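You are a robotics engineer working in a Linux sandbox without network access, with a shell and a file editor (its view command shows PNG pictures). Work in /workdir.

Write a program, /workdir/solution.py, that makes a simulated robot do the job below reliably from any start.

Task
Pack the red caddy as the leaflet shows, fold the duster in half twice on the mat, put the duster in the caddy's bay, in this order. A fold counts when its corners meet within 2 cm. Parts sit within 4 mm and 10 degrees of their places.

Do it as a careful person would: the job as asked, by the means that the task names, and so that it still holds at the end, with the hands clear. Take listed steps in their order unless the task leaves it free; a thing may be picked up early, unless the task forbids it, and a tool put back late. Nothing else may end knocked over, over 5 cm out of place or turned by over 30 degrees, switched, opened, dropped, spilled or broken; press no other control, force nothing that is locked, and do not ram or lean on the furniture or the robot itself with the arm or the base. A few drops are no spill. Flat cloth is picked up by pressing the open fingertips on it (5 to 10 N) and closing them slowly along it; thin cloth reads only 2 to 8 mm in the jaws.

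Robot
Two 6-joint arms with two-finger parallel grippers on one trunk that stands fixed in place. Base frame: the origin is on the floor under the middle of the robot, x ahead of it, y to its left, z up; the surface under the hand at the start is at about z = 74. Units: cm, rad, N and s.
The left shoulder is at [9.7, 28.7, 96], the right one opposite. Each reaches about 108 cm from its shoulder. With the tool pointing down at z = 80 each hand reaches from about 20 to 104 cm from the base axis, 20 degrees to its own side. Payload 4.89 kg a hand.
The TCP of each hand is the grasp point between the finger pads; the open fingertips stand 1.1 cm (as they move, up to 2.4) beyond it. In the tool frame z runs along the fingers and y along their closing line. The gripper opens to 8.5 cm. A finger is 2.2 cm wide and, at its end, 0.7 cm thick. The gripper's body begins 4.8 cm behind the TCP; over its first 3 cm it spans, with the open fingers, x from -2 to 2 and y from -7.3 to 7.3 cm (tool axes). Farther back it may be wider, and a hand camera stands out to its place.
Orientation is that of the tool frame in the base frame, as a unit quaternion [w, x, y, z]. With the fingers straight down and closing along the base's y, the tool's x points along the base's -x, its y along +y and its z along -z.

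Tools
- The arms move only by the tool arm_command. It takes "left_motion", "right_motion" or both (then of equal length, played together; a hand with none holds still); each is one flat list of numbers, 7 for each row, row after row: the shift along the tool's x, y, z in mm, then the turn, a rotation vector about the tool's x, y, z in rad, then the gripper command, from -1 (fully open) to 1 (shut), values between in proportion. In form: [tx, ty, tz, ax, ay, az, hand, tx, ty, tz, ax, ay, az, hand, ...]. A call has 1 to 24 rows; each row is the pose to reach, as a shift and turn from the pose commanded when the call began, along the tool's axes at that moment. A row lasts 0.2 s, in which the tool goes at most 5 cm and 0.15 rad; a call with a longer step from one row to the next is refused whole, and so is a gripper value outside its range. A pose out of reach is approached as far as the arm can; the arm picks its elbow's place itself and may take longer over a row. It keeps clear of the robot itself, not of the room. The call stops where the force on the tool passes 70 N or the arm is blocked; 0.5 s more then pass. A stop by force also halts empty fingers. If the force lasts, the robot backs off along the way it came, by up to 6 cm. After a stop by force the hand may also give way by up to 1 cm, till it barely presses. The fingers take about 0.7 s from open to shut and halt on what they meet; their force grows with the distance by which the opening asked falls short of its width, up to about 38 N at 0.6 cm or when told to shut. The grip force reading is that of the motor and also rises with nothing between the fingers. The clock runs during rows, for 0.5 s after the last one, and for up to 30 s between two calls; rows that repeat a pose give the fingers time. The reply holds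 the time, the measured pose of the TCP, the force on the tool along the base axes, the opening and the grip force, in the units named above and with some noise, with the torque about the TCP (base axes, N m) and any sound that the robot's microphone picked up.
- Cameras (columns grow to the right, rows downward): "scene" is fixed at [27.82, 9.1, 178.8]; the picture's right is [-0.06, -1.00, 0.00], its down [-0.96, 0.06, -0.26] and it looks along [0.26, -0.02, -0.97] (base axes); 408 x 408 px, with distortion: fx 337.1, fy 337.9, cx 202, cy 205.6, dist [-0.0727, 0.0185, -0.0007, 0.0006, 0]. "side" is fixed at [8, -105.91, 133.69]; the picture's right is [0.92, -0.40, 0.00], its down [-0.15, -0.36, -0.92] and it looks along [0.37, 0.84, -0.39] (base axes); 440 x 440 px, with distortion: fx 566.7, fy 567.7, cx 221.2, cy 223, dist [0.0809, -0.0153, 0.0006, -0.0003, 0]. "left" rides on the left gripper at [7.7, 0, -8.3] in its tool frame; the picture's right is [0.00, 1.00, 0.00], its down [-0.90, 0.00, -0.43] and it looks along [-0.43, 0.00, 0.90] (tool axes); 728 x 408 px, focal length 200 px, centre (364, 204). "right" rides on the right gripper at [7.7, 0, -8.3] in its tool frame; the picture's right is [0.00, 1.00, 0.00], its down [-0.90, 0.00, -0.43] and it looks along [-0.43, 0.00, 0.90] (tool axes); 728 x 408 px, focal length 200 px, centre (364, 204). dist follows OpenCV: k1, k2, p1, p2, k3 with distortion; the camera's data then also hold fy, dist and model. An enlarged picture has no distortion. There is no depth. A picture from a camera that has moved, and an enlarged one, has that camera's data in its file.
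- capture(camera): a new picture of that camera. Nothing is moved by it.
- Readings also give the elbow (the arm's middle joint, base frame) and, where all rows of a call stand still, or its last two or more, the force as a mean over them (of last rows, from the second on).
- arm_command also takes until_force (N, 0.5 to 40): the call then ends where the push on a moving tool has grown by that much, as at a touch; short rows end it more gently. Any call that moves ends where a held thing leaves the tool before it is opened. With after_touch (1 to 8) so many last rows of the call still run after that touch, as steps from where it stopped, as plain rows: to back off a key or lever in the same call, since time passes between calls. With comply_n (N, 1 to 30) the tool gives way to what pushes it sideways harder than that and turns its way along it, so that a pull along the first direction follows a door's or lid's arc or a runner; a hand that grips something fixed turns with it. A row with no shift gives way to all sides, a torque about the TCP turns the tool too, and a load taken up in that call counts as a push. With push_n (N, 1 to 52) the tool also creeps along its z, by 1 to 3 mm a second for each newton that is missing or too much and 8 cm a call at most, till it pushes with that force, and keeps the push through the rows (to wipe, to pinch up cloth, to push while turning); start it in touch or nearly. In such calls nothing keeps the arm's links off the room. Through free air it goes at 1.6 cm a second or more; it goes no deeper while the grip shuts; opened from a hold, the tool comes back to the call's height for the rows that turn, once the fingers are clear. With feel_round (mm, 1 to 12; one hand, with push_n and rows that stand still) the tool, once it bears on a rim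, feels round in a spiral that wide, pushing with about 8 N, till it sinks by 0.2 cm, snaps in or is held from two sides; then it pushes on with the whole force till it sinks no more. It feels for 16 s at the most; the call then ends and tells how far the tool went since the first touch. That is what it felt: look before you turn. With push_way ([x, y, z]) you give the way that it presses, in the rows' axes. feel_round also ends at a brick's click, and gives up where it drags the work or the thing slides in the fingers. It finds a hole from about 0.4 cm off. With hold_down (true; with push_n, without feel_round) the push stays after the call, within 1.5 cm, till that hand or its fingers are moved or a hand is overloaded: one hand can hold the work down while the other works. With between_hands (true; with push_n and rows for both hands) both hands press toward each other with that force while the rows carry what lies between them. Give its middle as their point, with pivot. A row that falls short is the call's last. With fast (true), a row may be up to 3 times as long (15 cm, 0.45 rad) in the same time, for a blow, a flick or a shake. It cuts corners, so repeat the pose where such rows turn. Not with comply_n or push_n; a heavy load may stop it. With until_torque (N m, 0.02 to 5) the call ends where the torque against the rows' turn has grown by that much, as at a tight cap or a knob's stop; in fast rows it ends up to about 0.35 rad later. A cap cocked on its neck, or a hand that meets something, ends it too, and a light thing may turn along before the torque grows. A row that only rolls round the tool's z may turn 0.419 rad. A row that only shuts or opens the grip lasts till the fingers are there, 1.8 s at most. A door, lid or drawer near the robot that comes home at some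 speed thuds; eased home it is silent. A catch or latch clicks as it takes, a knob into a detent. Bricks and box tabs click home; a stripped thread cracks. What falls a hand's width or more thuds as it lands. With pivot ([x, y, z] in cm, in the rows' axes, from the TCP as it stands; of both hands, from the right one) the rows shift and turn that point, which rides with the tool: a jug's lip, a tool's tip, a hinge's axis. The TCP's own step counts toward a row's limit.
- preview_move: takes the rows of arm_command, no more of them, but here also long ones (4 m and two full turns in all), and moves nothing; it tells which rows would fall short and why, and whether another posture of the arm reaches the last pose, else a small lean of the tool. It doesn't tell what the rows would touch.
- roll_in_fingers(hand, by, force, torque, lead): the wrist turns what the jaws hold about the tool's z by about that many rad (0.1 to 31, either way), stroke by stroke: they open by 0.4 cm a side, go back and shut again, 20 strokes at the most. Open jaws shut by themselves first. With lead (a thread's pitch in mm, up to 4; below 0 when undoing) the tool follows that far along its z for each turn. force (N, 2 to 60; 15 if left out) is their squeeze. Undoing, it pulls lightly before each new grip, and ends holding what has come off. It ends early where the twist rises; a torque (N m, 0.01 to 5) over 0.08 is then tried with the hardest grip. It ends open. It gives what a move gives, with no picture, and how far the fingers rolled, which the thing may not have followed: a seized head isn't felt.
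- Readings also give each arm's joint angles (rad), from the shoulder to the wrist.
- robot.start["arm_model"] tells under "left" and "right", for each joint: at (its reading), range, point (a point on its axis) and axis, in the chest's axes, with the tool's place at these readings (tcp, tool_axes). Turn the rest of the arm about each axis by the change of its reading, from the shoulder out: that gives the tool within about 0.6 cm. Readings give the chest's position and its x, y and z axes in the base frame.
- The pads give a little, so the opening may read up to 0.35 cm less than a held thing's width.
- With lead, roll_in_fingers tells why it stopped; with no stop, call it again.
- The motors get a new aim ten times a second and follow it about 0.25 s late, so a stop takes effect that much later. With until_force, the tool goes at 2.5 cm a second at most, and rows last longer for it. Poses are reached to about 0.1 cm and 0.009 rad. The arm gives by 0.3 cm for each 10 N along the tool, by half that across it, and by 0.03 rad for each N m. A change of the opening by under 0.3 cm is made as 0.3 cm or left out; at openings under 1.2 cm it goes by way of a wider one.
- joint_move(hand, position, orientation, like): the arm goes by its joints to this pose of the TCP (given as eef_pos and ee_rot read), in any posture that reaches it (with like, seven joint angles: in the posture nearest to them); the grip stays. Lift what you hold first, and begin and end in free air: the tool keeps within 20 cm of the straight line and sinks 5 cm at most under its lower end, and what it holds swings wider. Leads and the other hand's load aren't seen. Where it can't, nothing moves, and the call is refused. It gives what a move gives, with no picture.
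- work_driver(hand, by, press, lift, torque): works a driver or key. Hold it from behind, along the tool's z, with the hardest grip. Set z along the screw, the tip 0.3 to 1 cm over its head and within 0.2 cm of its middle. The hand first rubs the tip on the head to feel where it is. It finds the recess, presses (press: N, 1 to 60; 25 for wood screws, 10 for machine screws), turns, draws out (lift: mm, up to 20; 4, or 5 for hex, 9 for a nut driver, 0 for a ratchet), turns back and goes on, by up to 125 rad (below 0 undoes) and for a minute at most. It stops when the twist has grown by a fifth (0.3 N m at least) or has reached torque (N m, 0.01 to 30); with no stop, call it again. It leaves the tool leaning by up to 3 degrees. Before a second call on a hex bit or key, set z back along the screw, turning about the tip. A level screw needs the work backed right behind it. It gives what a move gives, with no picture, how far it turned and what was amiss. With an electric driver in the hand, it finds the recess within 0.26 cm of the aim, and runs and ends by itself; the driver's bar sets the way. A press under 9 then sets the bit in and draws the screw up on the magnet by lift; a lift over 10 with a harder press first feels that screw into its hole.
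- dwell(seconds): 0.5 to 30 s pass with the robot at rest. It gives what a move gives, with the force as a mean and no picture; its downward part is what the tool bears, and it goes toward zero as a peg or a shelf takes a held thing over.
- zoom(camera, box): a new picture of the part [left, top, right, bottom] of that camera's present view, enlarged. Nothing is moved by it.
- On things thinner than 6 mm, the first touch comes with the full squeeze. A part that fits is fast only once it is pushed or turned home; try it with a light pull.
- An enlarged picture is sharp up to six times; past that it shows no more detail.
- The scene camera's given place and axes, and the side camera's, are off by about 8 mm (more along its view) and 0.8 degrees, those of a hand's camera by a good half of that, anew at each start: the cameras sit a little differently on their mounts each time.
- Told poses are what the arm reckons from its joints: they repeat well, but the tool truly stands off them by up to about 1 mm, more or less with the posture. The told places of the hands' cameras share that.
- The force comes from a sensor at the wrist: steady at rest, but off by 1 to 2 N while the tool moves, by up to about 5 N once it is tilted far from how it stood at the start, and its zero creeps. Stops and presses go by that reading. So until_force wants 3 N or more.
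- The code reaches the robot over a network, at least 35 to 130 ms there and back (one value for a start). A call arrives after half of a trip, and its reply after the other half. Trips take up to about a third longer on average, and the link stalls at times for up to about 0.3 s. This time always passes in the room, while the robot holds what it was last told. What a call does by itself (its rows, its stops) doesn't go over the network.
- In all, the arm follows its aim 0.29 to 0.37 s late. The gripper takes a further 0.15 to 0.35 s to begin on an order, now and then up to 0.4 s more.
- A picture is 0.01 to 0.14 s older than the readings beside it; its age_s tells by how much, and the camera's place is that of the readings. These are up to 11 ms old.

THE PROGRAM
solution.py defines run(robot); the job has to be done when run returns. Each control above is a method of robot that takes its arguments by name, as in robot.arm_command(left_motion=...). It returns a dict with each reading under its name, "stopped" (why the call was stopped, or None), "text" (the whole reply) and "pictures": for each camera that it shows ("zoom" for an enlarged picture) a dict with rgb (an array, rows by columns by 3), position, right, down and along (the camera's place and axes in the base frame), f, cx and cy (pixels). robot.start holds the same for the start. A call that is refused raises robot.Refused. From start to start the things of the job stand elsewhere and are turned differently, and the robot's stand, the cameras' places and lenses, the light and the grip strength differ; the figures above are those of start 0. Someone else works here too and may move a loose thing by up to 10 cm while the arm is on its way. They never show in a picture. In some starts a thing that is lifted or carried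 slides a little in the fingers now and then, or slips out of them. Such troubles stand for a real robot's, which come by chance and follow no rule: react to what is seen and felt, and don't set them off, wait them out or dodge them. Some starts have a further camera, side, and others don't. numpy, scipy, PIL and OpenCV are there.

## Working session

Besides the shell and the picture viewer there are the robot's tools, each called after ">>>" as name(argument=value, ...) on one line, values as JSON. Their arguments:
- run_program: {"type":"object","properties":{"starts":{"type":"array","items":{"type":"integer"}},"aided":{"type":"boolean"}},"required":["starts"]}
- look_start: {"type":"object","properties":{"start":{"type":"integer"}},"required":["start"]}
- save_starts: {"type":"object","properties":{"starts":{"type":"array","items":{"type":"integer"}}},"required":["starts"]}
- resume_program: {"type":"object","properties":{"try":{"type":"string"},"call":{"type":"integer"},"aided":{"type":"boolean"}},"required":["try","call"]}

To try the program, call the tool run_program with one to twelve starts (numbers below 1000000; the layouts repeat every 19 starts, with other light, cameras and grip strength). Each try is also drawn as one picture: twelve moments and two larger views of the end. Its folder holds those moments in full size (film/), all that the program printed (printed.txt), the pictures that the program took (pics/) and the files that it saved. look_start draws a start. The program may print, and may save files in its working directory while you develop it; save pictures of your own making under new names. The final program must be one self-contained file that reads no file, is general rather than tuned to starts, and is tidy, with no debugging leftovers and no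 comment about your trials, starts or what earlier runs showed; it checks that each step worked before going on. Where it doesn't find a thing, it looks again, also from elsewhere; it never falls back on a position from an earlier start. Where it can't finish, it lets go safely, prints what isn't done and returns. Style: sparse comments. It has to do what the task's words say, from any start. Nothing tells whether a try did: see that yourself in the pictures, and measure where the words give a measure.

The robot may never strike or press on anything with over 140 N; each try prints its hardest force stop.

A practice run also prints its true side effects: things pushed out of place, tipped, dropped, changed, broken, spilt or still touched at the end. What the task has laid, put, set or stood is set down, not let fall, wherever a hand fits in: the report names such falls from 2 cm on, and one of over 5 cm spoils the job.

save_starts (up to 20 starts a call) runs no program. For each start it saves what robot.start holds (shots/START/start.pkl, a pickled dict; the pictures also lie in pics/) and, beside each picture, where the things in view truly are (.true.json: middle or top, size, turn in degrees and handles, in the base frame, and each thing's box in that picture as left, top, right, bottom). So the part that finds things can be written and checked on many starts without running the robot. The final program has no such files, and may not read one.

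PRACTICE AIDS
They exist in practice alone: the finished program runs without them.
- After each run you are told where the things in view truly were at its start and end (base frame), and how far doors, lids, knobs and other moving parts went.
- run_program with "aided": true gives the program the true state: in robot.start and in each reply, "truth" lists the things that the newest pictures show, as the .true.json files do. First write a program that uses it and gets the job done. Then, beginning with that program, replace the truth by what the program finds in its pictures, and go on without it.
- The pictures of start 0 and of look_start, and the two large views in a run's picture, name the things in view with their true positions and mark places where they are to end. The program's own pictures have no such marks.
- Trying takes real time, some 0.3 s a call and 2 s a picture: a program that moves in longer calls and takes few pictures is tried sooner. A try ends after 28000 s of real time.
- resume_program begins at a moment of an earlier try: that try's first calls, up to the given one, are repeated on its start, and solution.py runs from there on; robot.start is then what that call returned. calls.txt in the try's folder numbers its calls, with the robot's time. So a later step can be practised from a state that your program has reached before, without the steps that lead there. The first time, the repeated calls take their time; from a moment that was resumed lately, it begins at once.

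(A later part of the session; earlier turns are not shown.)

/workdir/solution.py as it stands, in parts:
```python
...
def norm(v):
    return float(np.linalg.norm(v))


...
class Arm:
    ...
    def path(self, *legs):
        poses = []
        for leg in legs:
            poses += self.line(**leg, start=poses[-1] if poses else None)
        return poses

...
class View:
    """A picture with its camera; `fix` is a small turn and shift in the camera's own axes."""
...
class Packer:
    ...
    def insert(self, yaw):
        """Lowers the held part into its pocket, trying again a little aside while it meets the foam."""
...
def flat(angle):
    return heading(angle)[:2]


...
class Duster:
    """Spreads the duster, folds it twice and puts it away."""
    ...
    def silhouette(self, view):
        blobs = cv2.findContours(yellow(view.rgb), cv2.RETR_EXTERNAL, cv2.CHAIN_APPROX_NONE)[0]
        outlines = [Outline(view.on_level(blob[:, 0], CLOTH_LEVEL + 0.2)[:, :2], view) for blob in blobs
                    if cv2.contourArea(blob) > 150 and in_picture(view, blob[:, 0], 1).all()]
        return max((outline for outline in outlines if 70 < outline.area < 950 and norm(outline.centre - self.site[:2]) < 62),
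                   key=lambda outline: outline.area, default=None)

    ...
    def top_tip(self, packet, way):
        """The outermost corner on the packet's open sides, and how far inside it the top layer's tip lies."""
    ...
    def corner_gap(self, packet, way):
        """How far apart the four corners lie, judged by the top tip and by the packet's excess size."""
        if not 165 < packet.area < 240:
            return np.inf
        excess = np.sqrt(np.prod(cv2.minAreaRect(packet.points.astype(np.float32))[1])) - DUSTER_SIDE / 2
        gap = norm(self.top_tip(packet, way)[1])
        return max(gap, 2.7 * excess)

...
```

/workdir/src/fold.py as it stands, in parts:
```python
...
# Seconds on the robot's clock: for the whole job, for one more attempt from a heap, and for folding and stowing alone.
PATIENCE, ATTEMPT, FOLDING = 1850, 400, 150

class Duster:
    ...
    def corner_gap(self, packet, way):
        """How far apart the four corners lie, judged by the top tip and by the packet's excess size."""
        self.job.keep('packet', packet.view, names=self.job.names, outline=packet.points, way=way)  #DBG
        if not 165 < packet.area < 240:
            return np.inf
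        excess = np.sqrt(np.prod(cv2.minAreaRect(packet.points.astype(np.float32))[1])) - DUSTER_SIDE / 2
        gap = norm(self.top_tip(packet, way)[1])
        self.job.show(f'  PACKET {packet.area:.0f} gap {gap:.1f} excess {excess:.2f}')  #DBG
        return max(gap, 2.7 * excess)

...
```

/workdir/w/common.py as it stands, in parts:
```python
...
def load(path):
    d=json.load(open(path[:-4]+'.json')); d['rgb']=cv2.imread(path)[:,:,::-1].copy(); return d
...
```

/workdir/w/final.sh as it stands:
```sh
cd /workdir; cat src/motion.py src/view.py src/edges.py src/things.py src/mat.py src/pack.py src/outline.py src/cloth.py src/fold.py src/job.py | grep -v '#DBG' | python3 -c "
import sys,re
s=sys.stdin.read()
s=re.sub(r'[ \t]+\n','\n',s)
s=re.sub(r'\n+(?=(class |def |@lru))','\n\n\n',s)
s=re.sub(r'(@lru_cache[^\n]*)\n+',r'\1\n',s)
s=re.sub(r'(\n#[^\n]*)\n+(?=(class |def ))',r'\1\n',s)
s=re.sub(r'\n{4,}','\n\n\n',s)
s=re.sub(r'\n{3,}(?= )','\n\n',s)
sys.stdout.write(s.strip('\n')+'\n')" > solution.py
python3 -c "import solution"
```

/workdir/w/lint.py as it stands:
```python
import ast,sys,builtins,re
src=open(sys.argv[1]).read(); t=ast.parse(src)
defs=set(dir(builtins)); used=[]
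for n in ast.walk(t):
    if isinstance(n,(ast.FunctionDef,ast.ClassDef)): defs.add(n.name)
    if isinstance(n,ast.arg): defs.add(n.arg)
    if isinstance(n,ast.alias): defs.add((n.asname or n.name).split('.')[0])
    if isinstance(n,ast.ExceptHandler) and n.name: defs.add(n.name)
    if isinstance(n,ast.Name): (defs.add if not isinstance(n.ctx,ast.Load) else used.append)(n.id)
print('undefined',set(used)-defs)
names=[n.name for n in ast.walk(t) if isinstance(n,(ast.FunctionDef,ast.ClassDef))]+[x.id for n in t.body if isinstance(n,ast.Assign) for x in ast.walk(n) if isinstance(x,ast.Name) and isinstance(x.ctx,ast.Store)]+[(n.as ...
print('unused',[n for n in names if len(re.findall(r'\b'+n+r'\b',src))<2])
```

>>> run_program(starts=[1007,1008,1009,1010,1011,1013,1015,1017,1018,1020,1022,1024])

```text
start 1007: the program ran to its end; ended at 1504 s after 696 calls; force stops 0; side effects: none; picture: runs/130_start1007/film.png
truly, at the start (base frame, cm): breakdown caddy middle [56.3, -24.0, 75.3], turned -90.0 degrees; chain lube can middle [66.0, -3.5, 79.4], turned -90.0 degrees; brake fluid bottle middle [66.0, 18.5, 78.4], turned -90.0 degrees; bulb carton middle [66.0, 7.5, 77.3], turned -90.0 degrees; patch tin middle [55.5, 7.5, 75.7], turned -90.0 degrees; fuse carton middle [45.5, -3.5, 75.6], turned -90.0 degrees; tape roll middle [55.5, 18.5, 75.4], turned -90.0 degrees; spark plug carton middle [55.5, -3.5, 75.6], turned -90.0 degrees; box spanner middle [45.5, 12.5, 75.5], turned -90.0 degrees; duster middle [71.2, 39.6, 75.9], its own corners [[62.3, 42.9, 74.5], [66.5, 39.5, 74.1], [67.9, 34.3, 75.4], [75.4, 49.8, 74.1]], 27% lying open; mat top [55.5, 7.5, 74.5], turned -90.0 degrees; caddy's bay top [47.7, -23.9, 74.3], turned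 -90.0 degrees; leaflet middle [85.9, 1.3, 87.3], turned -90.0 degrees; rubber mat middle [55.5, 7.5, 74.2], turned -90.0 degrees
truly, at the end (base frame, cm): breakdown caddy middle [56.3, -24.0, 75.3], turned -90.0 degrees; chain lube can middle [71.0, -18.0, 80.3], turned -90.0 degrees; brake fluid bottle middle [70.9, -24.1, 79.3], turned -91.0 degrees; bulb carton middle [70.9, -30.4, 78.2], turned -90.0 degrees; patch tin middle [64.8, -18.0, 76.6], turned -90.0 degrees; fuse carton middle [65.0, -24.3, 76.5], turned -91.0 degrees; tape roll middle [64.9, -30.3, 76.3], turned -90.0 degrees; spark plug carton middle [59.4, -19.3, 76.5], turned -91.0 degrees; box spanner middle [59.4, -28.8, 76.4], turned -90.0 degrees; duster middle [48.3, -24.1, 75.1], its own corners [[55.5, -16.9, 74.5], [52.5, -18.2, 75.1], [54.6, -19.0, 74.5], [54.4, -18.4, 75.2]], 27% lying open; mat top [55.6, 7.5, 74.5], turned -90.0 degrees; caddy's bay top [47.7, -23.9, 74.3], turned -90.0 degrees
Not done: folding the duster and putting it in the bay (it lies folded in the bay, but its corners seem to be over 2 cm apart).

start 1008: the program ran to its end; ended at 1789 s after 813 calls; force stops 1, the hardest at 70 N; side effects: none; picture: runs/130_start1008/film.png
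truly, at the start (base frame, cm): breakdown caddy middle [55.0, -39.9, 75.3], turned -90.0 degrees; chain lube can middle [64.7, -18.7, 79.4], turned -90.0 degrees; brake fluid bottle middle [64.5, 3.3, 78.4], turned -90.0 degrees; bulb carton middle [64.6, -7.7, 77.3], turned -90.0 degrees; patch tin middle [54.1, -7.8, 75.7], turned -90.0 degrees; fuse carton middle [44.2, -18.9, 75.6], turned -90.0 degrees; tape roll middle [54.0, 3.2, 75.4], turned -90.0 degrees; spark plug carton middle [54.2, -18.8, 75.6], turned -90.0 degrees; box spanner middle [44.0, -2.9, 75.5], turned -90.0 degrees; duster middle [71.8, 25.6, 75.9], its own corners [[65.6, 32.8, 75.6], [69.7, 25.7, 74.1], [67.7, 20.9, 74.8], [77.0, 33.2, 74.1]], 25% lying open; mat top [54.1, -7.8, 74.5], turned -90.0 degrees; caddy's bay top [46.4, -39.9, 74.3], turned -90.0 degrees; rubber mat middle [54.1, -7.8, 74.2], turned -90.0 degrees; leaflet middle [85.7, -12.3, 87.3], turned -91.0 degrees
truly, at the end (base frame, cm): breakdown caddy middle [55.0, -39.9, 75.3], turned -90.0 degrees; chain lube can middle [69.5, -33.6, 80.3], turned -90.0 degrees; brake fluid bottle middle [69.6, -39.8, 79.3], turned -89.0 degrees; bulb carton middle [69.6, -46.0, 78.2], turned -90.0 degrees; patch tin middle [63.4, -33.7, 76.6], turned -90.0 degrees; fuse carton middle [63.6, -40.0, 76.5], turned -90.0 degrees; tape roll middle [63.7, -46.0, 76.3], turned -89.0 degrees; spark plug carton middle [57.9, -35.1, 76.5], turned -90.0 degrees; box spanner middle [58.0, -44.6, 76.4], turned -89.0 degrees; duster middle [45.6, -40.5, 75.2], its own corners [[51.5, -34.8, 74.5], [50.8, -35.2, 76.7], [52.3, -33.4, 75.6], [51.8, -34.9, 74.7]], 25% lying open; mat top [54.1, -7.8, 74.5], turned -90.0 degrees; caddy's bay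 top [46.4, -39.9, 74.3], turned -90.0 degrees
Trying again: the brake fluid bottle was not gripped squarely.
Not done: folding the duster and putting it in the bay (it lies folded in the bay, but its corners seem to be over 2 cm apart).

start 1009: the program ran to its end; ended at 1849 s after 862 calls; force stops 0; side effects: none; picture: runs/130_start1009/film.png
truly, at the start (base frame, cm): breakdown caddy middle [49.9, -32.5, 75.3], turned -91.0 degrees; chain lube can middle [61.0, -13.5, 79.4], turned -90.0 degrees; brake fluid bottle middle [61.0, 8.5, 78.4], turned -90.0 degrees; bulb carton middle [61.0, -2.5, 77.3], turned -90.0 degrees; patch tin middle [50.5, -2.5, 75.7], turned -90.0 degrees; fuse carton middle [40.5, -13.5, 75.6], turned -90.0 degrees; tape roll middle [50.5, 8.5, 75.4], turned -90.0 degrees; spark plug carton middle [50.5, -13.5, 75.6], turned -90.0 degrees; box spanner middle [40.5, 2.5, 75.5], turned -90.0 degrees; duster middle [63.0, 28.6, 75.9], its own corners [[56.5, 35.2, 75.5], [61.1, 28.3, 74.1], [57.8, 23.9, 74.4], [68.6, 35.8, 74.1]], 25% lying open; mat top [50.5, -2.5, 74.5], turned -90.0 degrees; caddy's bay top [41.3, -32.4, 74.3], turned -91.0 degrees; leaflet middle [81.0, -8.4, 87.3], turned -92.0 degrees; rubber mat middle [50.5, -2.5, 74.2], turned -90.0 degrees
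truly, at the end (base frame, cm): breakdown caddy middle [49.9, -32.5, 75.3], turned -91.0 degrees; chain lube can middle [64.6, -26.4, 80.3], turned -90.0 degrees; brake fluid bottle middle [64.4, -32.7, 79.3], turned -91.0 degrees; bulb carton middle [64.4, -38.9, 78.2], turned -91.0 degrees; patch tin middle [58.6, -26.5, 76.6], turned -90.0 degrees; fuse carton middle [58.5, -32.9, 76.5], turned -91.0 degrees; tape roll middle [58.5, -38.8, 76.3], turned -91.0 degrees; spark plug carton middle [53.0, -27.8, 76.5], turned -91.0 degrees; box spanner middle [52.8, -37.3, 76.4], turned -91.0 degrees; duster middle [41.4, -33.9, 75.3], its own corners [[49.1, -29.9, 75.5], [46.3, -28.7, 75.9], [48.0, -29.0, 75.8], [48.5, -29.1, 75.7]], 23% lying open; mat top [50.5, -2.5, 74.5], turned -90.0 degrees; caddy's bay top [41.3, -32.4, 74.3], turned -91.0 degrees
Trying again: the brake fluid bottle was not gripped squarely.

start 1010: the program ran to its end; ended at 605 s after 303 calls; force stops 0; side effects: none; picture: runs/130_start1010/film.png
truly, at the start (base frame, cm): breakdown caddy middle [70.0, -34.3, 75.3], turned -86.0 degrees; chain lube can middle [81.0, -13.5, 79.4], turned -90.0 degrees; brake fluid bottle middle [81.0, 8.5, 78.4], turned -90.0 degrees; bulb carton middle [81.0, -2.5, 77.3], turned -90.0 degrees; patch tin middle [70.5, -2.5, 75.7], turned -90.0 degrees; fuse carton middle [60.5, -13.5, 75.6], turned -90.0 degrees; tape roll middle [70.5, 8.5, 75.4], turned -90.0 degrees; spark plug carton middle [70.5, -13.5, 75.6], turned -90.0 degrees; box spanner middle [60.5, 2.5, 75.5], turned -90.0 degrees; duster middle [78.6, 28.3, 75.8], its own corners [[70.7, 33.3, 76.7], [76.2, 28.5, 74.2], [73.7, 23.4, 74.6], [85.8,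 36.0, 74.1]], 27% lying open; mat top [70.5, -2.5, 74.5], turned -90.0 degrees; caddy's bay top [61.4, -34.9, 74.3], turned -86.0 degrees; rubber mat middle [70.5, -2.5, 74.2], turned -90.0 degrees
truly, at the end (base frame, cm): breakdown caddy middle [70.0, -34.3, 75.3], turned -86.0 degrees; chain lube can middle [84.1, -27.0, 80.3], turned -91.0 degrees; brake fluid bottle middle [84.6, -33.3, 79.3], turned -86.0 degrees; bulb carton middle [85.0, -39.6, 78.2], turned -86.0 degrees; patch tin middle [78.1, -27.7, 76.6], turned -86.0 degrees; fuse carton middle [78.6, -33.9, 76.5], turned -87.0 degrees; tape roll middle [79.0, -39.8, 76.3], turned -90.0 degrees; spark plug carton middle [72.6, -29.4, 76.5], turned -86.0 degrees; box spanner middle [73.3, -38.8, 76.4], turned -86.0 degrees; duster middle [61.6, -35.7, 75.1], its own corners [[67.3, -28.5, 74.5], [66.9, -28.7, 75.5], [67.1, -29.2, 76.3], [67.9, -30.2, 74.5]], 24% lying open; mat top [70.5, -2.5, 74.5], turned -90.0 degrees; caddy's bay top [61.4, -34.9, 74.3], turned -86.0 degrees

start 1011: the program ran to its end; ended at 1756 s after 779 calls; force stops 0; side effects: none; picture: runs/130_start1011/film.png
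truly, at the start (base frame, cm): breakdown caddy middle [94.8, -37.3, 75.3], turned -41.0 degrees; chain lube can middle [88.0, -15.9, 79.4], turned -45.0 degrees; brake fluid bottle middle [72.5, -0.4, 78.4], turned -45.0 degrees; bulb carton middle [80.3, -8.1, 77.3], turned -45.0 degrees; patch tin middle [72.8, -15.6, 75.7], turned -45.0 degrees; fuse carton middle [73.5, -30.4, 75.6], turned -45.0 degrees; tape roll middle [65.1, -7.8, 75.4], turned -45.0 degrees; spark plug carton middle [80.6, -23.3, 75.6], turned -45.0 degrees; box spanner middle [62.2, -19.1, 75.5], turned -45.0 degrees; duster middle [57.4, 15.4, 75.8], its own corners [[49.0, 14.5, 76.1], [55.9, 13.0, 74.1], [56.9, 7.4, 74.1], [58.7, 25.1, 74.1]], 25% lying open; mat top [72.8, -15.6, 74.5], turned -45.0 degrees; caddy's bay top [89.1, -43.8, 74.3], turned -41.0 degrees; rubber mat middle [72.8, -15.6, 74.2], turned -45.0 degrees
truly, at the end (base frame, cm): breakdown caddy middle [94.7, -37.6, 75.3], turned -42.0 degrees; chain lube can middle [100.0, -22.7, 80.3], turned -43.0 degrees; brake fluid bottle middle [104.6, -26.7, 79.3], turned -43.0 degrees; bulb carton middle [109.1, -30.9, 78.2], turned -42.0 degrees; patch tin middle [96.0, -27.1, 76.6], turned -43.0 degrees; fuse carton middle [100.7, -31.3, 76.5], turned -43.0 degrees; tape roll middle [105.1, -35.4, 76.3], turned -41.0 degrees; spark plug carton middle [93.2, -32.2, 76.5], turned -42.0 degrees; box spanner middle [100.3, -38.6, 76.4], turned -43.0 degrees; duster middle [67.8, -18.6, 75.2], its own corners [[86.5, -16.2, 75.3], [64.7, -7.1, 74.6], [50.3, -15.7, 74.7], [68.0, -34.9, 74.2]], 75% lying open; mat top [72.8, -15.6, 74.5], turned -45.0 degrees; caddy's bay top [88.9, -43.9, 74.3], turned -42.0 degrees
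Not done: folding the duster and putting it in the bay (the duster could not be spread out).

start 1013: the program ran to its end; ended at 1299 s after 621 calls; force stops 0; side effects: none; picture: runs/130_start1013/film.png
truly, at the start (base frame, cm): breakdown caddy middle [70.2, -39.2, 75.3], turned -92.0 degrees; chain lube can middle [81.0, -18.5, 79.4], turned -90.0 degrees; brake fluid bottle middle [81.0, 3.5, 78.4], turned -90.0 degrees; bulb carton middle [81.0, -7.5, 77.3], turned -90.0 degrees; patch tin middle [70.5, -7.5, 75.7], turned -90.0 degrees; fuse carton middle [60.5, -18.5, 75.6], turned -90.0 degrees; tape roll middle [70.5, 3.5, 75.4], turned -90.0 degrees; spark plug carton middle [70.5, -18.5, 75.6], turned -90.0 degrees; box spanner middle [60.5, -2.5, 75.5], turned -90.0 degrees; duster middle [86.0, 26.5, 75.9], its own corners [[78.4, 31.8, 75.6], [84.0, 25.6, 74.1], [84.3, 19.1, 78.2], [90.0, 36.2, 73.9]], 26% lying open; mat top [70.5, -7.5, 74.5], turned -90.0 degrees; caddy's bay top [61.7, -38.9, 74.3], turned -92.0 degrees; rubber mat middle [70.5, -7.5, 74.2], turned -90.0 degrees
truly, at the end (base frame, cm): breakdown caddy middle [70.2, -39.2, 75.3], turned -92.0 degrees; chain lube can middle [85.1, -33.7, 80.3], turned -92.0 degrees; brake fluid bottle middle [84.8, -39.8, 79.3], turned -92.0 degrees; bulb carton middle [84.5, -46.0, 78.2], turned -92.0 degrees; patch tin middle [79.2, -33.5, 76.6], turned -92.0 degrees; fuse carton middle [78.9, -39.7, 76.5], turned -92.0 degrees; tape roll middle [78.6, -45.7, 76.3], turned -92.0 degrees; spark plug carton middle [73.5, -34.7, 76.5], turned -92.0 degrees; box spanner middle [73.0, -44.0, 76.4], turned -92.0 degrees; duster middle [61.4, -39.6, 75.3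], its own corners [[67.4, -34.0, 76.8], [66.9, -33.6, 74.6], [67.3, -32.5, 74.7], [65.2, -34.1, 75.0]], 23% lying open; mat top [70.5, -7.5, 74.5], turned -90.0 degrees; caddy's bay top [61.7, -38.9, 74.3], turned -92.0 degrees

start 1015: the program ran to its end; ended at 1800 s after 813 calls; force stops 0; side effects: none; picture: runs/130_start1015/film.png
truly, at the start (base frame, cm): breakdown caddy middle [59.8, -34.3, 75.3], turned -90.0 degrees; chain lube can middle [71.0, -13.5, 79.4], turned -90.0 degrees; brake fluid bottle middle [71.0, 8.5, 78.4], turned -90.0 degrees; bulb carton middle [71.0, -2.5, 77.3], turned -90.0 degrees; patch tin middle [60.5, -2.5, 75.7], turned -90.0 degrees; fuse carton middle [50.5, -13.5, 75.6], turned -90.0 degrees; tape roll middle [60.5, 8.5, 75.4], turned -90.0 degrees; spark plug carton middle [60.5, -13.5, 75.6], turned -90.0 degrees; box spanner middle [50.5, 2.5, 75.5], turned -90.0 degrees; duster middle [70.9, 31.8, 76.0], its own corners [[62.8, 33.5, 76.2], [68.0, 30.8, 74.1], [69.2, 24.9, 74.7], [73.6, 41.0, 73.9]], 24% lying open; mat top [60.5, -2.5, 74.5], turned -90.0 degrees; caddy's bay top [51.2, -34.3, 74.3], turned -90.0 degrees; leaflet middle [90.9, -7.8, 87.3], turned -89.0 degrees; rubber mat middle [60.5, -2.5, 74.2], turned -90.0 degrees
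truly, at the end (base frame, cm): breakdown caddy middle [59.8, -34.3, 75.3], turned -90.0 degrees; chain lube can middle [74.4, -28.1, 80.3], turned -90.0 degrees; brake fluid bottle middle [74.4, -34.4, 79.3], turned -90.0 degrees; bulb carton middle [74.3, -40.5, 78.2], turned -90.0 degrees; patch tin middle [68.4, -28.2, 76.6], turned -90.0 degrees; fuse carton middle [68.4, -34.5, 76.5], turned -90.0 degrees; tape roll middle [68.4, -40.5, 76.3], turned -90.0 degrees; spark plug carton middle [62.9, -29.6, 76.5], turned -90.0 degrees; box spanner middle [62.7, -39.0, 76.4], turned -90.0 degrees; duster middle [55.9, -3.1, 75.3], its own corners [[69.2, -2.2, 75.5], [67.3, -1.6, 75.7], [50.9, -14.7, 75.2], [51.4, -12.8, 74.6]], 40% lying open; mat top [60.5, -2.5, 74.5], turned -90.0 degrees; caddy's bay top [51.2, -34.3, 74.3], turned -90.0 degrees
Not done: folding the duster and putting it in the bay (no neat fold came about in time).

start 1017: the program ran to its end; ended at 1470 s after 655 calls; force stops 0; side effects: none; picture: runs/130_start1017/film.png
truly, at the start (base frame, cm): breakdown caddy middle [65.7, -28.6, 75.3], turned -88.0 degrees; chain lube can middle [76.0, -8.5, 79.4], turned -90.0 degrees; brake fluid bottle middle [76.0, 13.5, 78.4], turned -90.0 degrees; bulb carton middle [76.0, 2.5, 77.3], turned -90.0 degrees; patch tin middle [65.5, 2.5, 75.7], turned -90.0 degrees; fuse carton middle [55.5, -8.5, 75.6], turned -90.0 degrees; tape roll middle [65.5, 13.5, 75.4], turned -90.0 degrees; spark plug carton middle [65.5, -8.5, 75.6], turned -90.0 degrees; box spanner middle [55.5, 7.5, 75.5], turned -90.0 degrees; duster middle [80.2, 34.2, 76.0], its own corners [[75.9, 44.9, 74.1], [78.5, 35.0, 74.1], [76.0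, 28.8, 74.3], [84.8, 44.1, 74.1]], 29% lying open; mat top [65.5, 2.5, 74.5], turned -90.0 degrees; caddy's bay top [57.1, -28.9, 74.3], turned -88.0 degrees; rubber mat middle [65.5, 2.5, 74.2], turned -90.0 degrees; leaflet middle [95.5, -3.0, 87.3], turned -90.0 degrees
truly, at the end (base frame, cm): breakdown caddy middle [65.7, -28.6, 75.3], turned -88.0 degrees; chain lube can middle [80.1, -22.0, 80.3], turned -88.0 degrees; brake fluid bottle middle [80.3, -28.1, 79.3], turned -88.0 degrees; bulb carton middle [80.5, -34.3, 78.2], turned -88.0 degrees; patch tin middle [74.1, -22.2, 76.6], turned -88.0 degrees; fuse carton middle [74.3, -28.5, 76.5], turned -88.0 degrees; tape roll middle [74.5, -34.5, 76.3], turned -88.0 degrees; spark plug carton middle [68.5, -23.8, 76.5], turned -88.0 degrees; box spanner middle [68.9, -33.3, 76.4], turned -88.0 degrees; duster middle [57.4, -30.2, 75.0], its own corners [[63.4, -23.3, 75.1], [62.2, -24.7, 74.6], [63.6, -23.0, 76.0], [63.5, -24.9, 76.2]], 25% lying open; mat top [65.5, 2.5, 74.5], turned -90.0 degrees; caddy's bay top [57.1, -28.9, 74.3], turned -88.0 degrees

start 1018: the program ran to its end; ended at 922 s after 460 calls; force stops 0; side effects: none; picture: runs/130_start1018/film.png
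truly, at the start (base frame, cm): breakdown caddy middle [59.5, -23.7, 75.3], turned -92.0 degrees; chain lube can middle [69.9, -3.7, 79.4], turned -90.0 degrees; brake fluid bottle middle [69.8, 18.3, 78.4], turned -90.0 degrees; bulb carton middle [69.8, 7.3, 77.3], turned -90.0 degrees; patch tin middle [59.3, 7.3, 75.7], turned -90.0 degrees; fuse carton middle [49.4, -3.7, 75.6], turned -90.0 degrees; tape roll middle [59.3, 18.3, 75.4], turned -90.0 degrees; spark plug carton middle [59.4, -3.7, 75.6], turned -90.0 degrees; box spanner middle [49.3, 12.3, 75.5], turned -90.0 degrees; duster middle [75.3, 39.5, 76.0], its own corners [[68.7, 46.4, 75.6], [72.9, 40.0, 74.1], [71.0, 34.5, 74.4], [81.7, 48.0, 74.1]], 28% lying open; mat top [59.3, 7.3, 74.5], turned -90.0 degrees; caddy's bay top [50.9, -23.4, 74.3], turned -92.0 degrees; rubber mat middle [59.3, 7.3, 74.2], turned -90.0 degrees; leaflet middle [89.5, 0.7, 87.3], turned -90.0 degrees
truly, at the end (base frame, cm): breakdown caddy middle [59.5, -23.7, 75.3], turned -92.0 degrees; chain lube can middle [74.3, -18.1, 80.3], turned -92.0 degrees; brake fluid bottle middle [74.1, -24.2, 79.3], turned -92.0 degrees; bulb carton middle [73.8, -30.4, 78.2], turned -92.0 degrees; patch tin middle [68.3, -18.0, 76.6], turned -87.0 degrees; fuse carton middle [68.1, -24.2, 76.5], turned -92.0 degrees; tape roll middle [67.9, -30.2, 76.3], turned -92.0 degrees; spark plug carton middle [62.7, -19.0, 76.5], turned -92.0 degrees; box spanner middle [62.3, -28.6, 76.4], turned -92.0 degrees; duster middle [50.8, -23.2, 75.1], its own corners [[57.8, -17.0, 75.4], [57.4, -16.6, 74.5], [57.8, -17.7, 75.2], [56.6, -17.3, 75.5]], 24% lying open; mat top [59.3, 7.3, 74.5], turned -90.0 degrees; caddy's bay top [50.9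, -23.4, 74.3], turned -92.0 degrees
Trying again: a move was stopped (stopped in row 4 (right hand): the held thing left the tool; the commanded pose is now the measured one).

start 1020: the program ran to its end; ended at 1650 s after 736 calls; force stops 0; side effects: none; picture: runs/130_start1020/film.png
truly, at the start (base frame, cm): breakdown caddy middle [76.5, -38.5, 75.3], turned -90.0 degrees; chain lube can middle [86.0, -18.5, 79.4], turned -90.0 degrees; brake fluid bottle middle [86.0, 3.5, 78.4], turned -90.0 degrees; bulb carton middle [86.0, -7.5, 77.3], turned -90.0 degrees; patch tin middle [75.5, -7.5, 75.7], turned -90.0 degrees; fuse carton middle [65.5, -18.5, 75.6], turned -90.0 degrees; tape roll middle [75.5, 3.5, 75.4], turned -90.0 degrees; spark plug carton middle [75.5, -18.5, 75.6], turned -90.0 degrees; box spanner middle [65.5, -2.5, 75.5], turned -90.0 degrees; duster middle [92.2, 24.4, 76.0], its own corners [[85.7, 31.4, 75.3], [90.9, 24.9, 74.2], [88.3, 19.4, 77.6], [97.4, 34.0, 74.1]], 29% lying open; mat top [75.5, -7.5, 74.5], turned -90.0 degrees; caddy's bay top [67.9, -38.5, 74.3], turned -90.0 degrees; rubber mat middle [75.5, -7.5, 74.2], turned -90.0 degrees
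truly, at the end (base frame, cm): breakdown caddy middle [76.5, -38.5, 75.3], turned -90.0 degrees; chain lube can middle [91.1, -32.3, 80.3], turned -90.0 degrees; brake fluid bottle middle [91.1, -38.4, 79.3], turned -90.0 degrees; bulb carton middle [91.0, -44.7, 78.2], turned -90.0 degrees; patch tin middle [85.1, -32.4, 76.6], turned -90.0 degrees; fuse carton middle [85.1, -38.7, 76.5], turned -90.0 degrees; tape roll middle [85.2, -44.6, 76.3], turned -90.0 degrees; spark plug carton middle [79.4, -33.8, 76.5], turned -90.0 degrees; box spanner middle [79.5, -43.2, 76.4], turned -90.0 degrees; duster middle [68.4, -38.9, 75.2], its own corners [[76.0, -32.9, 74.6], [75.6, -32.5, 74.6], [74.8, -33.2, 75.3], [71.0, -35.6, 75.4]], 26% lying open; mat top [75.5, -7.5, 74.5], turned -90.0 degrees; caddy's bay top [67.9, -38.5, 74.3], turned -90.0 degrees
Not done: folding the duster and putting it in the bay (it lies folded in the bay, but its corners seem to be over 2 cm apart).

start 1022: the program ran to its end; ended at 1042 s after 492 calls; force stops 0; side effects: none; picture: runs/130_start1022/film.png
truly, at the start (base frame, cm): breakdown caddy middle [76.5, -33.5, 75.3], turned -90.0 degrees; chain lube can middle [84.2, -14.3, 79.4], turned -91.0 degrees; brake fluid bottle middle [84.6, 7.7, 78.4], turned -91.0 degrees; bulb carton middle [84.4, -3.3, 77.3], turned -91.0 degrees; patch tin middle [73.9, -3.1, 75.7], turned -91.0 degrees; fuse carton middle [63.7, -14.0, 75.6], turned -91.0 degrees; tape roll middle [74.1, 7.9, 75.4], turned -91.0 degrees; spark plug carton middle [73.7, -14.1, 75.6], turned -91.0 degrees; box spanner middle [64.0, 2.0, 75.5], turned -91.0 degrees; duster middle [92.2, 29.2, 75.9], its own corners [[85.7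, 37.6, 76.6], [89.5, 28.8, 74.1], [88.2, 23.4, 74.1], [97.1, 37.8, 74.1]], 27% lying open; mat top [73.9, -3.1, 74.5], turned -91.0 degrees; caddy's bay top [67.9, -33.5, 74.3], turned -90.0 degrees; rubber mat middle [73.9, -3.1, 74.2], turned -91.0 degrees
truly, at the end (base frame, cm): breakdown caddy middle [76.5, -33.5, 75.3], turned -90.0 degrees; chain lube can middle [91.2, -27.3, 80.3], turned -90.0 degrees; brake fluid bottle middle [91.2, -33.4, 79.3], turned -90.0 degrees; bulb carton middle [91.1, -39.8, 78.2], turned -90.0 degrees; patch tin middle [85.0, -27.4, 76.6], turned -89.0 degrees; fuse carton middle [85.2, -33.7, 76.5], turned -90.0 degrees; tape roll middle [85.0, -39.7, 76.3], turned -90.0 degrees; spark plug carton middle [79.5, -28.8, 76.5], turned -90.0 degrees; box spanner middle [79.5, -38.3, 76.4], turned -90.0 degrees; duster middle [67.4, -34.8, 75.0], its own corners [[73.9, -27.7, 74.9], [73.8, -28.5, 74.8], [73.5, -28.7, 75.8], [73.1, -27.6, 75.9]], 25% lying open; mat top [73.9, -3.1, 74.5], turned -91.0 degrees; caddy's bay top [67.9, -33.5, 74.3], turned -90.0 degrees

start 1024: the program ran to its end; ended at 675 s after 367 calls; force stops 0; side effects: none; picture: runs/130_start1024/film.png
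truly, at the start (base frame, cm): breakdown caddy middle [70.4, -34.8, 75.3], turned -85.0 degrees; chain lube can middle [81.0, -13.5, 79.4], turned -90.0 degrees; brake fluid bottle middle [81.0, 8.5, 78.4], turned -90.0 degrees; bulb carton middle [81.0, -2.5, 77.3], turned -90.0 degrees; patch tin middle [70.5, -2.5, 75.7], turned -90.0 degrees; fuse carton middle [60.5, -13.5, 75.6], turned -90.0 degrees; tape roll middle [70.5, 8.5, 75.4], turned -90.0 degrees; spark plug carton middle [70.5, -13.5, 75.6], turned -90.0 degrees; box spanner middle [60.5, 2.5, 75.5], turned -90.0 degrees; duster middle [86.6, 29.7, 75.9], its own corners [[81.5, 40.1, 74.3], [84.6, 30.6, 74.1], [82.0, 24.4, 76.6], [90.9, 39.0, 74.1]], 30% lying open; mat top [70.5, -2.5, 74.5], turned -90.0 degrees; caddy's bay top [61.9, -35.5, 74.3], turned -85.0 degrees; rubber mat middle [70.5, -2.5, 74.2], turned -90.0 degrees
truly, at the end (base frame, cm): breakdown caddy middle [70.4, -34.8, 75.3], turned -85.0 degrees; chain lube can middle [84.4, -27.3, 80.3], turned -85.0 degrees; brake fluid bottle middle [85.1, -33.4, 79.3], turned -85.0 degrees; bulb carton middle [85.5, -39.6, 78.2], turned -85.0 degrees; patch tin middle [78.5, -27.8, 76.6], turned -85.0 degrees; fuse carton middle [79.0, -34.2, 76.5], turned -85.0 degrees; tape roll middle [79.6, -40.1, 76.3], turned -86.0 degrees; spark plug carton middle [72.9, -29.8, 76.5], turned -85.0 degrees; box spanner middle [73.8, -39.3, 76.4], turned -85.0 degrees; duster middle [62.1, -36.1, 74.9], its own corners [[67.3, -29.6, 74.9], [67.6, -28.9, 75.4], [67.0, -28.9, 74.7], [67.3, -29.3, 76.0]], 26% lying open; mat top [70.5, -2.5, 74.5], turned -90.0 degrees; caddy's bay top [61.9, -35.5, 74.3], turned -85.0 degrees
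```

```bash
cd /workdir; python3 - <<'EOF'
import numpy as np
C={1007:[[55.5,-16.9,74.5],[52.5,-18.2,75.1],[54.6,-19.0,74.5],[54.4,-18.4,75.2]],
1008:[[51.5,-34.8,74.5],[50.8,-35.2,76.7],[52.3,-33.4,75.6],[51.8,-34.9,74.7]],
1009:[[49.1,-29.9,75.5],[46.3,-28.7,75.9],[48.0,-29.0,75.8],[48.5,-29.1,75.7]],
1010:[[67.3,-28.5,74.5],[66.9,-28.7,75.5],[67.1,-29.2,76.3],[67.9,-30.2,74.5]],
1013:[[67.4,-34.0,76.8],[66.9,-33.6,74.6],[67.3,-32.5,74.7],[65.2,-34.1,75.0]],
1017:[[63.4,-23.3,75.1],[62.2,-24.7,74.6],[63.6,-23.0,76.0],[63.5,-24.9,76.2]],
1018:[[57.8,-17.0,75.4],[57.4,-16.6,74.5],[57.8,-17.7,75.2],[56.6,-17.3,75.5]],
1020:[[76.0,-32.9,74.6],[75.6,-32.5,74.6],[74.8,-33.2,75.3],[71.0,-35.6,75.4]],
1022:[[73.9,-27.7,74.9],[73.8,-28.5,74.8],[73.5,-28.7,75.8],[73.1,-27.6,75.9]],
1024:[[67.3,-29.6,74.9],[67.6,-28.9,75.4],[67.0,-28.9,74.7],[67.3,-29.3,76.0]]}
for s,c in C.items():
    c=np.array(c); d=c[:,None]-c; print(s,np.linalg.norm(d,axis=2).max().round(2),np.linalg.norm(d[...,:2],axis=2).max().round(2))
EOF
tail -3 runs/130_start1010/calls.txt; ls runs/130_start1010/pics | tail -4; grep -n "allowed" solution.py
```

```text
1007 3.32 3.27
1008 2.59 2.34
1009 3.07 3.05
1010 2.21 1.8
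1013 2.84 2.64
1017 2.61 2.2
1018 1.46 1.26
1020 5.74 5.68
1022 1.58 1.17
1024 1.39 0.76
301 600.9 s zoom
302 604.0 s arm_command
303 605.3 s arm_command
346_zoom.json
346_zoom.png
347_zoom.json
347_zoom.png
1796:            allowed = np.interp(self.time_left(), (ATTEMPT, 3 * ATTEMPT, 9 * ATTEMPT), (2.2, 1.85, 1.6))
1797:            neat = packet and self.corner_gap(packet, self.first_way) <= allowed + 0.25
1805:            if packet and neat and self.corner_gap(packet, way) <= allowed:
```

View /workdir/runs/130_start1024/film.png

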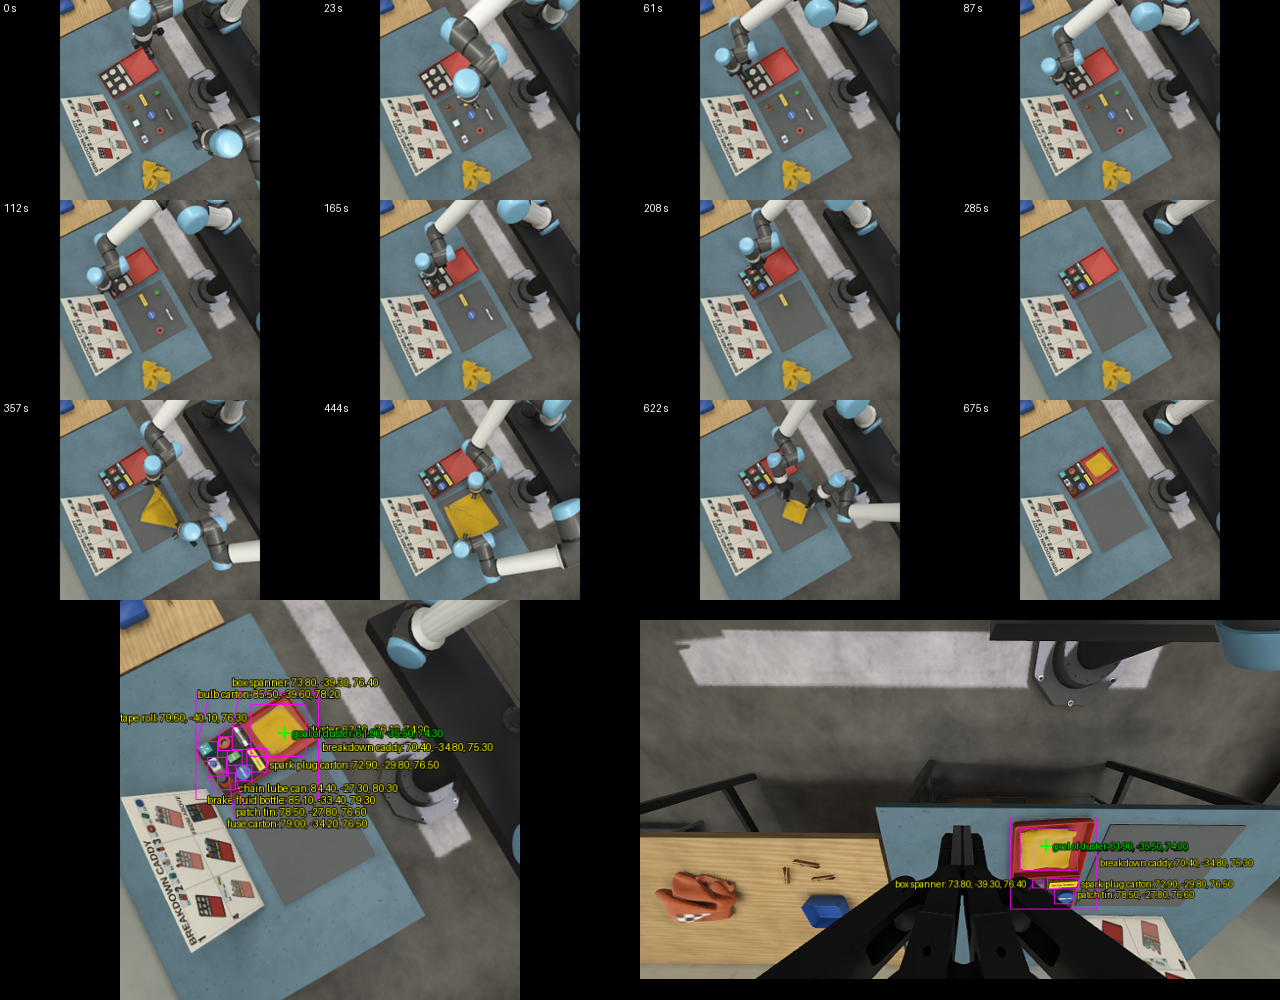

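```bash
cd /workdir; cat > w/replay.py <<'EOF'
import sys,glob,json,types; sys.path.insert(0,'/workdir')
import solution as S, numpy as np, cv2
K={1007:(56.3,-24,0,3.3),1008:(55,-39.9,0,2.6),1009:(49.9,-32.5,-1,3.1),1010:(70,-34.3,4,2.2),1013:(70.2,-39.2,-2,2.8),1017:(65.7,-28.6,2,2.6),1018:(59.5,-23.7,-2,1.5),1020:(76.5,-38.5,0,5.7),1022:(76.5,-33.5,0,1.6),1024:(70.4,-34.8,5,1.4)}
for s,(x,y,a,t) in K.items():
    f=sorted(glob.glob(f'runs/130_start{s}/pics/*_zoom.json'),key=lambda p:int(p.split('/')[-1].split('_')[0]))[-1]
    pic=json.load(open(f)); pic['rgb']=cv2.imread(f[:-4]+'png')[...,::-1].copy()
    try:
        v=S.View(pic,np.zeros(6))
        d=S.Duster.__new__(S.Duster); d.site=np.array([x,y+31,0]); d.hands=types.SimpleNamespace(level=lambda p:S.TABLE+S.BAY_FLOOR)
        p=d.silhouette(v); w=-S.flat(np.radians(a))
        print(s,'true',t,'measure %.2f tip %.2f area %.0f'%(d.corner_gap(p,w),S.norm(d.top_tip(p,w)[1]),p.area))
    except Exception as e: print(s,repr(e),list(pic))
EOF
timeout 60 python3 w/replay.py
```

```text
1007 true 3.3 measure 4.88 tip 4.88 area 200
1008 true 2.6 measure 2.33 tip 2.33 area 185
1009 true 3.1 measure 0.00 tip 0.00 area 167
1010 true 2.2 measure 1.20 tip 1.20 area 184
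1013 true 2.8 measure 1.85 tip 1.85 area 183
1017 true 2.6 measure 1.25 tip 1.25 area 182
1018 true 1.5 measure 1.22 tip 1.22 area 178
1020 true 5.7 measure 5.36 tip 5.36 area 189
1022 true 1.6 measure 1.22 tip 1.22 area 189
1024 true 1.4 measure 0.96 tip 0.96 area 188
```

```bash
cd /workdir; sed -i 's/= 1850, 400, 150/= 9000, 400, 150/; s/if not 165 < packet.area < 240/if not 174 < packet.area < 240/' src/fold.py; sh w/final.sh; diff w/solution_clean_1850.py solution.py; python3 w/lint.py solution.py; python3 -c "import solution; print(solution.run, solution.PATIENCE)"; sed -i 's/^rb.r\[.clock.\]=S.PATIENCE-300/rb.r["clock"]=S.PATIENCE-300/' w/fake.py; timeout 60 python3 w/fake.py 2>&1 | tail -4
```

```text
1498c1498
< PATIENCE, ATTEMPT, FOLDING = 1850, 400, 150
---
> PATIENCE, ATTEMPT, FOLDING = 9000, 400, 150
1728c1728
<         if not 165 < packet.area < 240:
---
>         if not 174 < packet.area < 240:
undefined set()
unused []
<function run at 0x7f8ae6ac3740> 9000
peel [ 54.70423267 -10.57886855] sim 20 cpu 0.0
seen None sim 3 cpu 0.0
withdraw None sim 5 cpu 0.0
failed the duster could not be spread out 8868.200000000012
```

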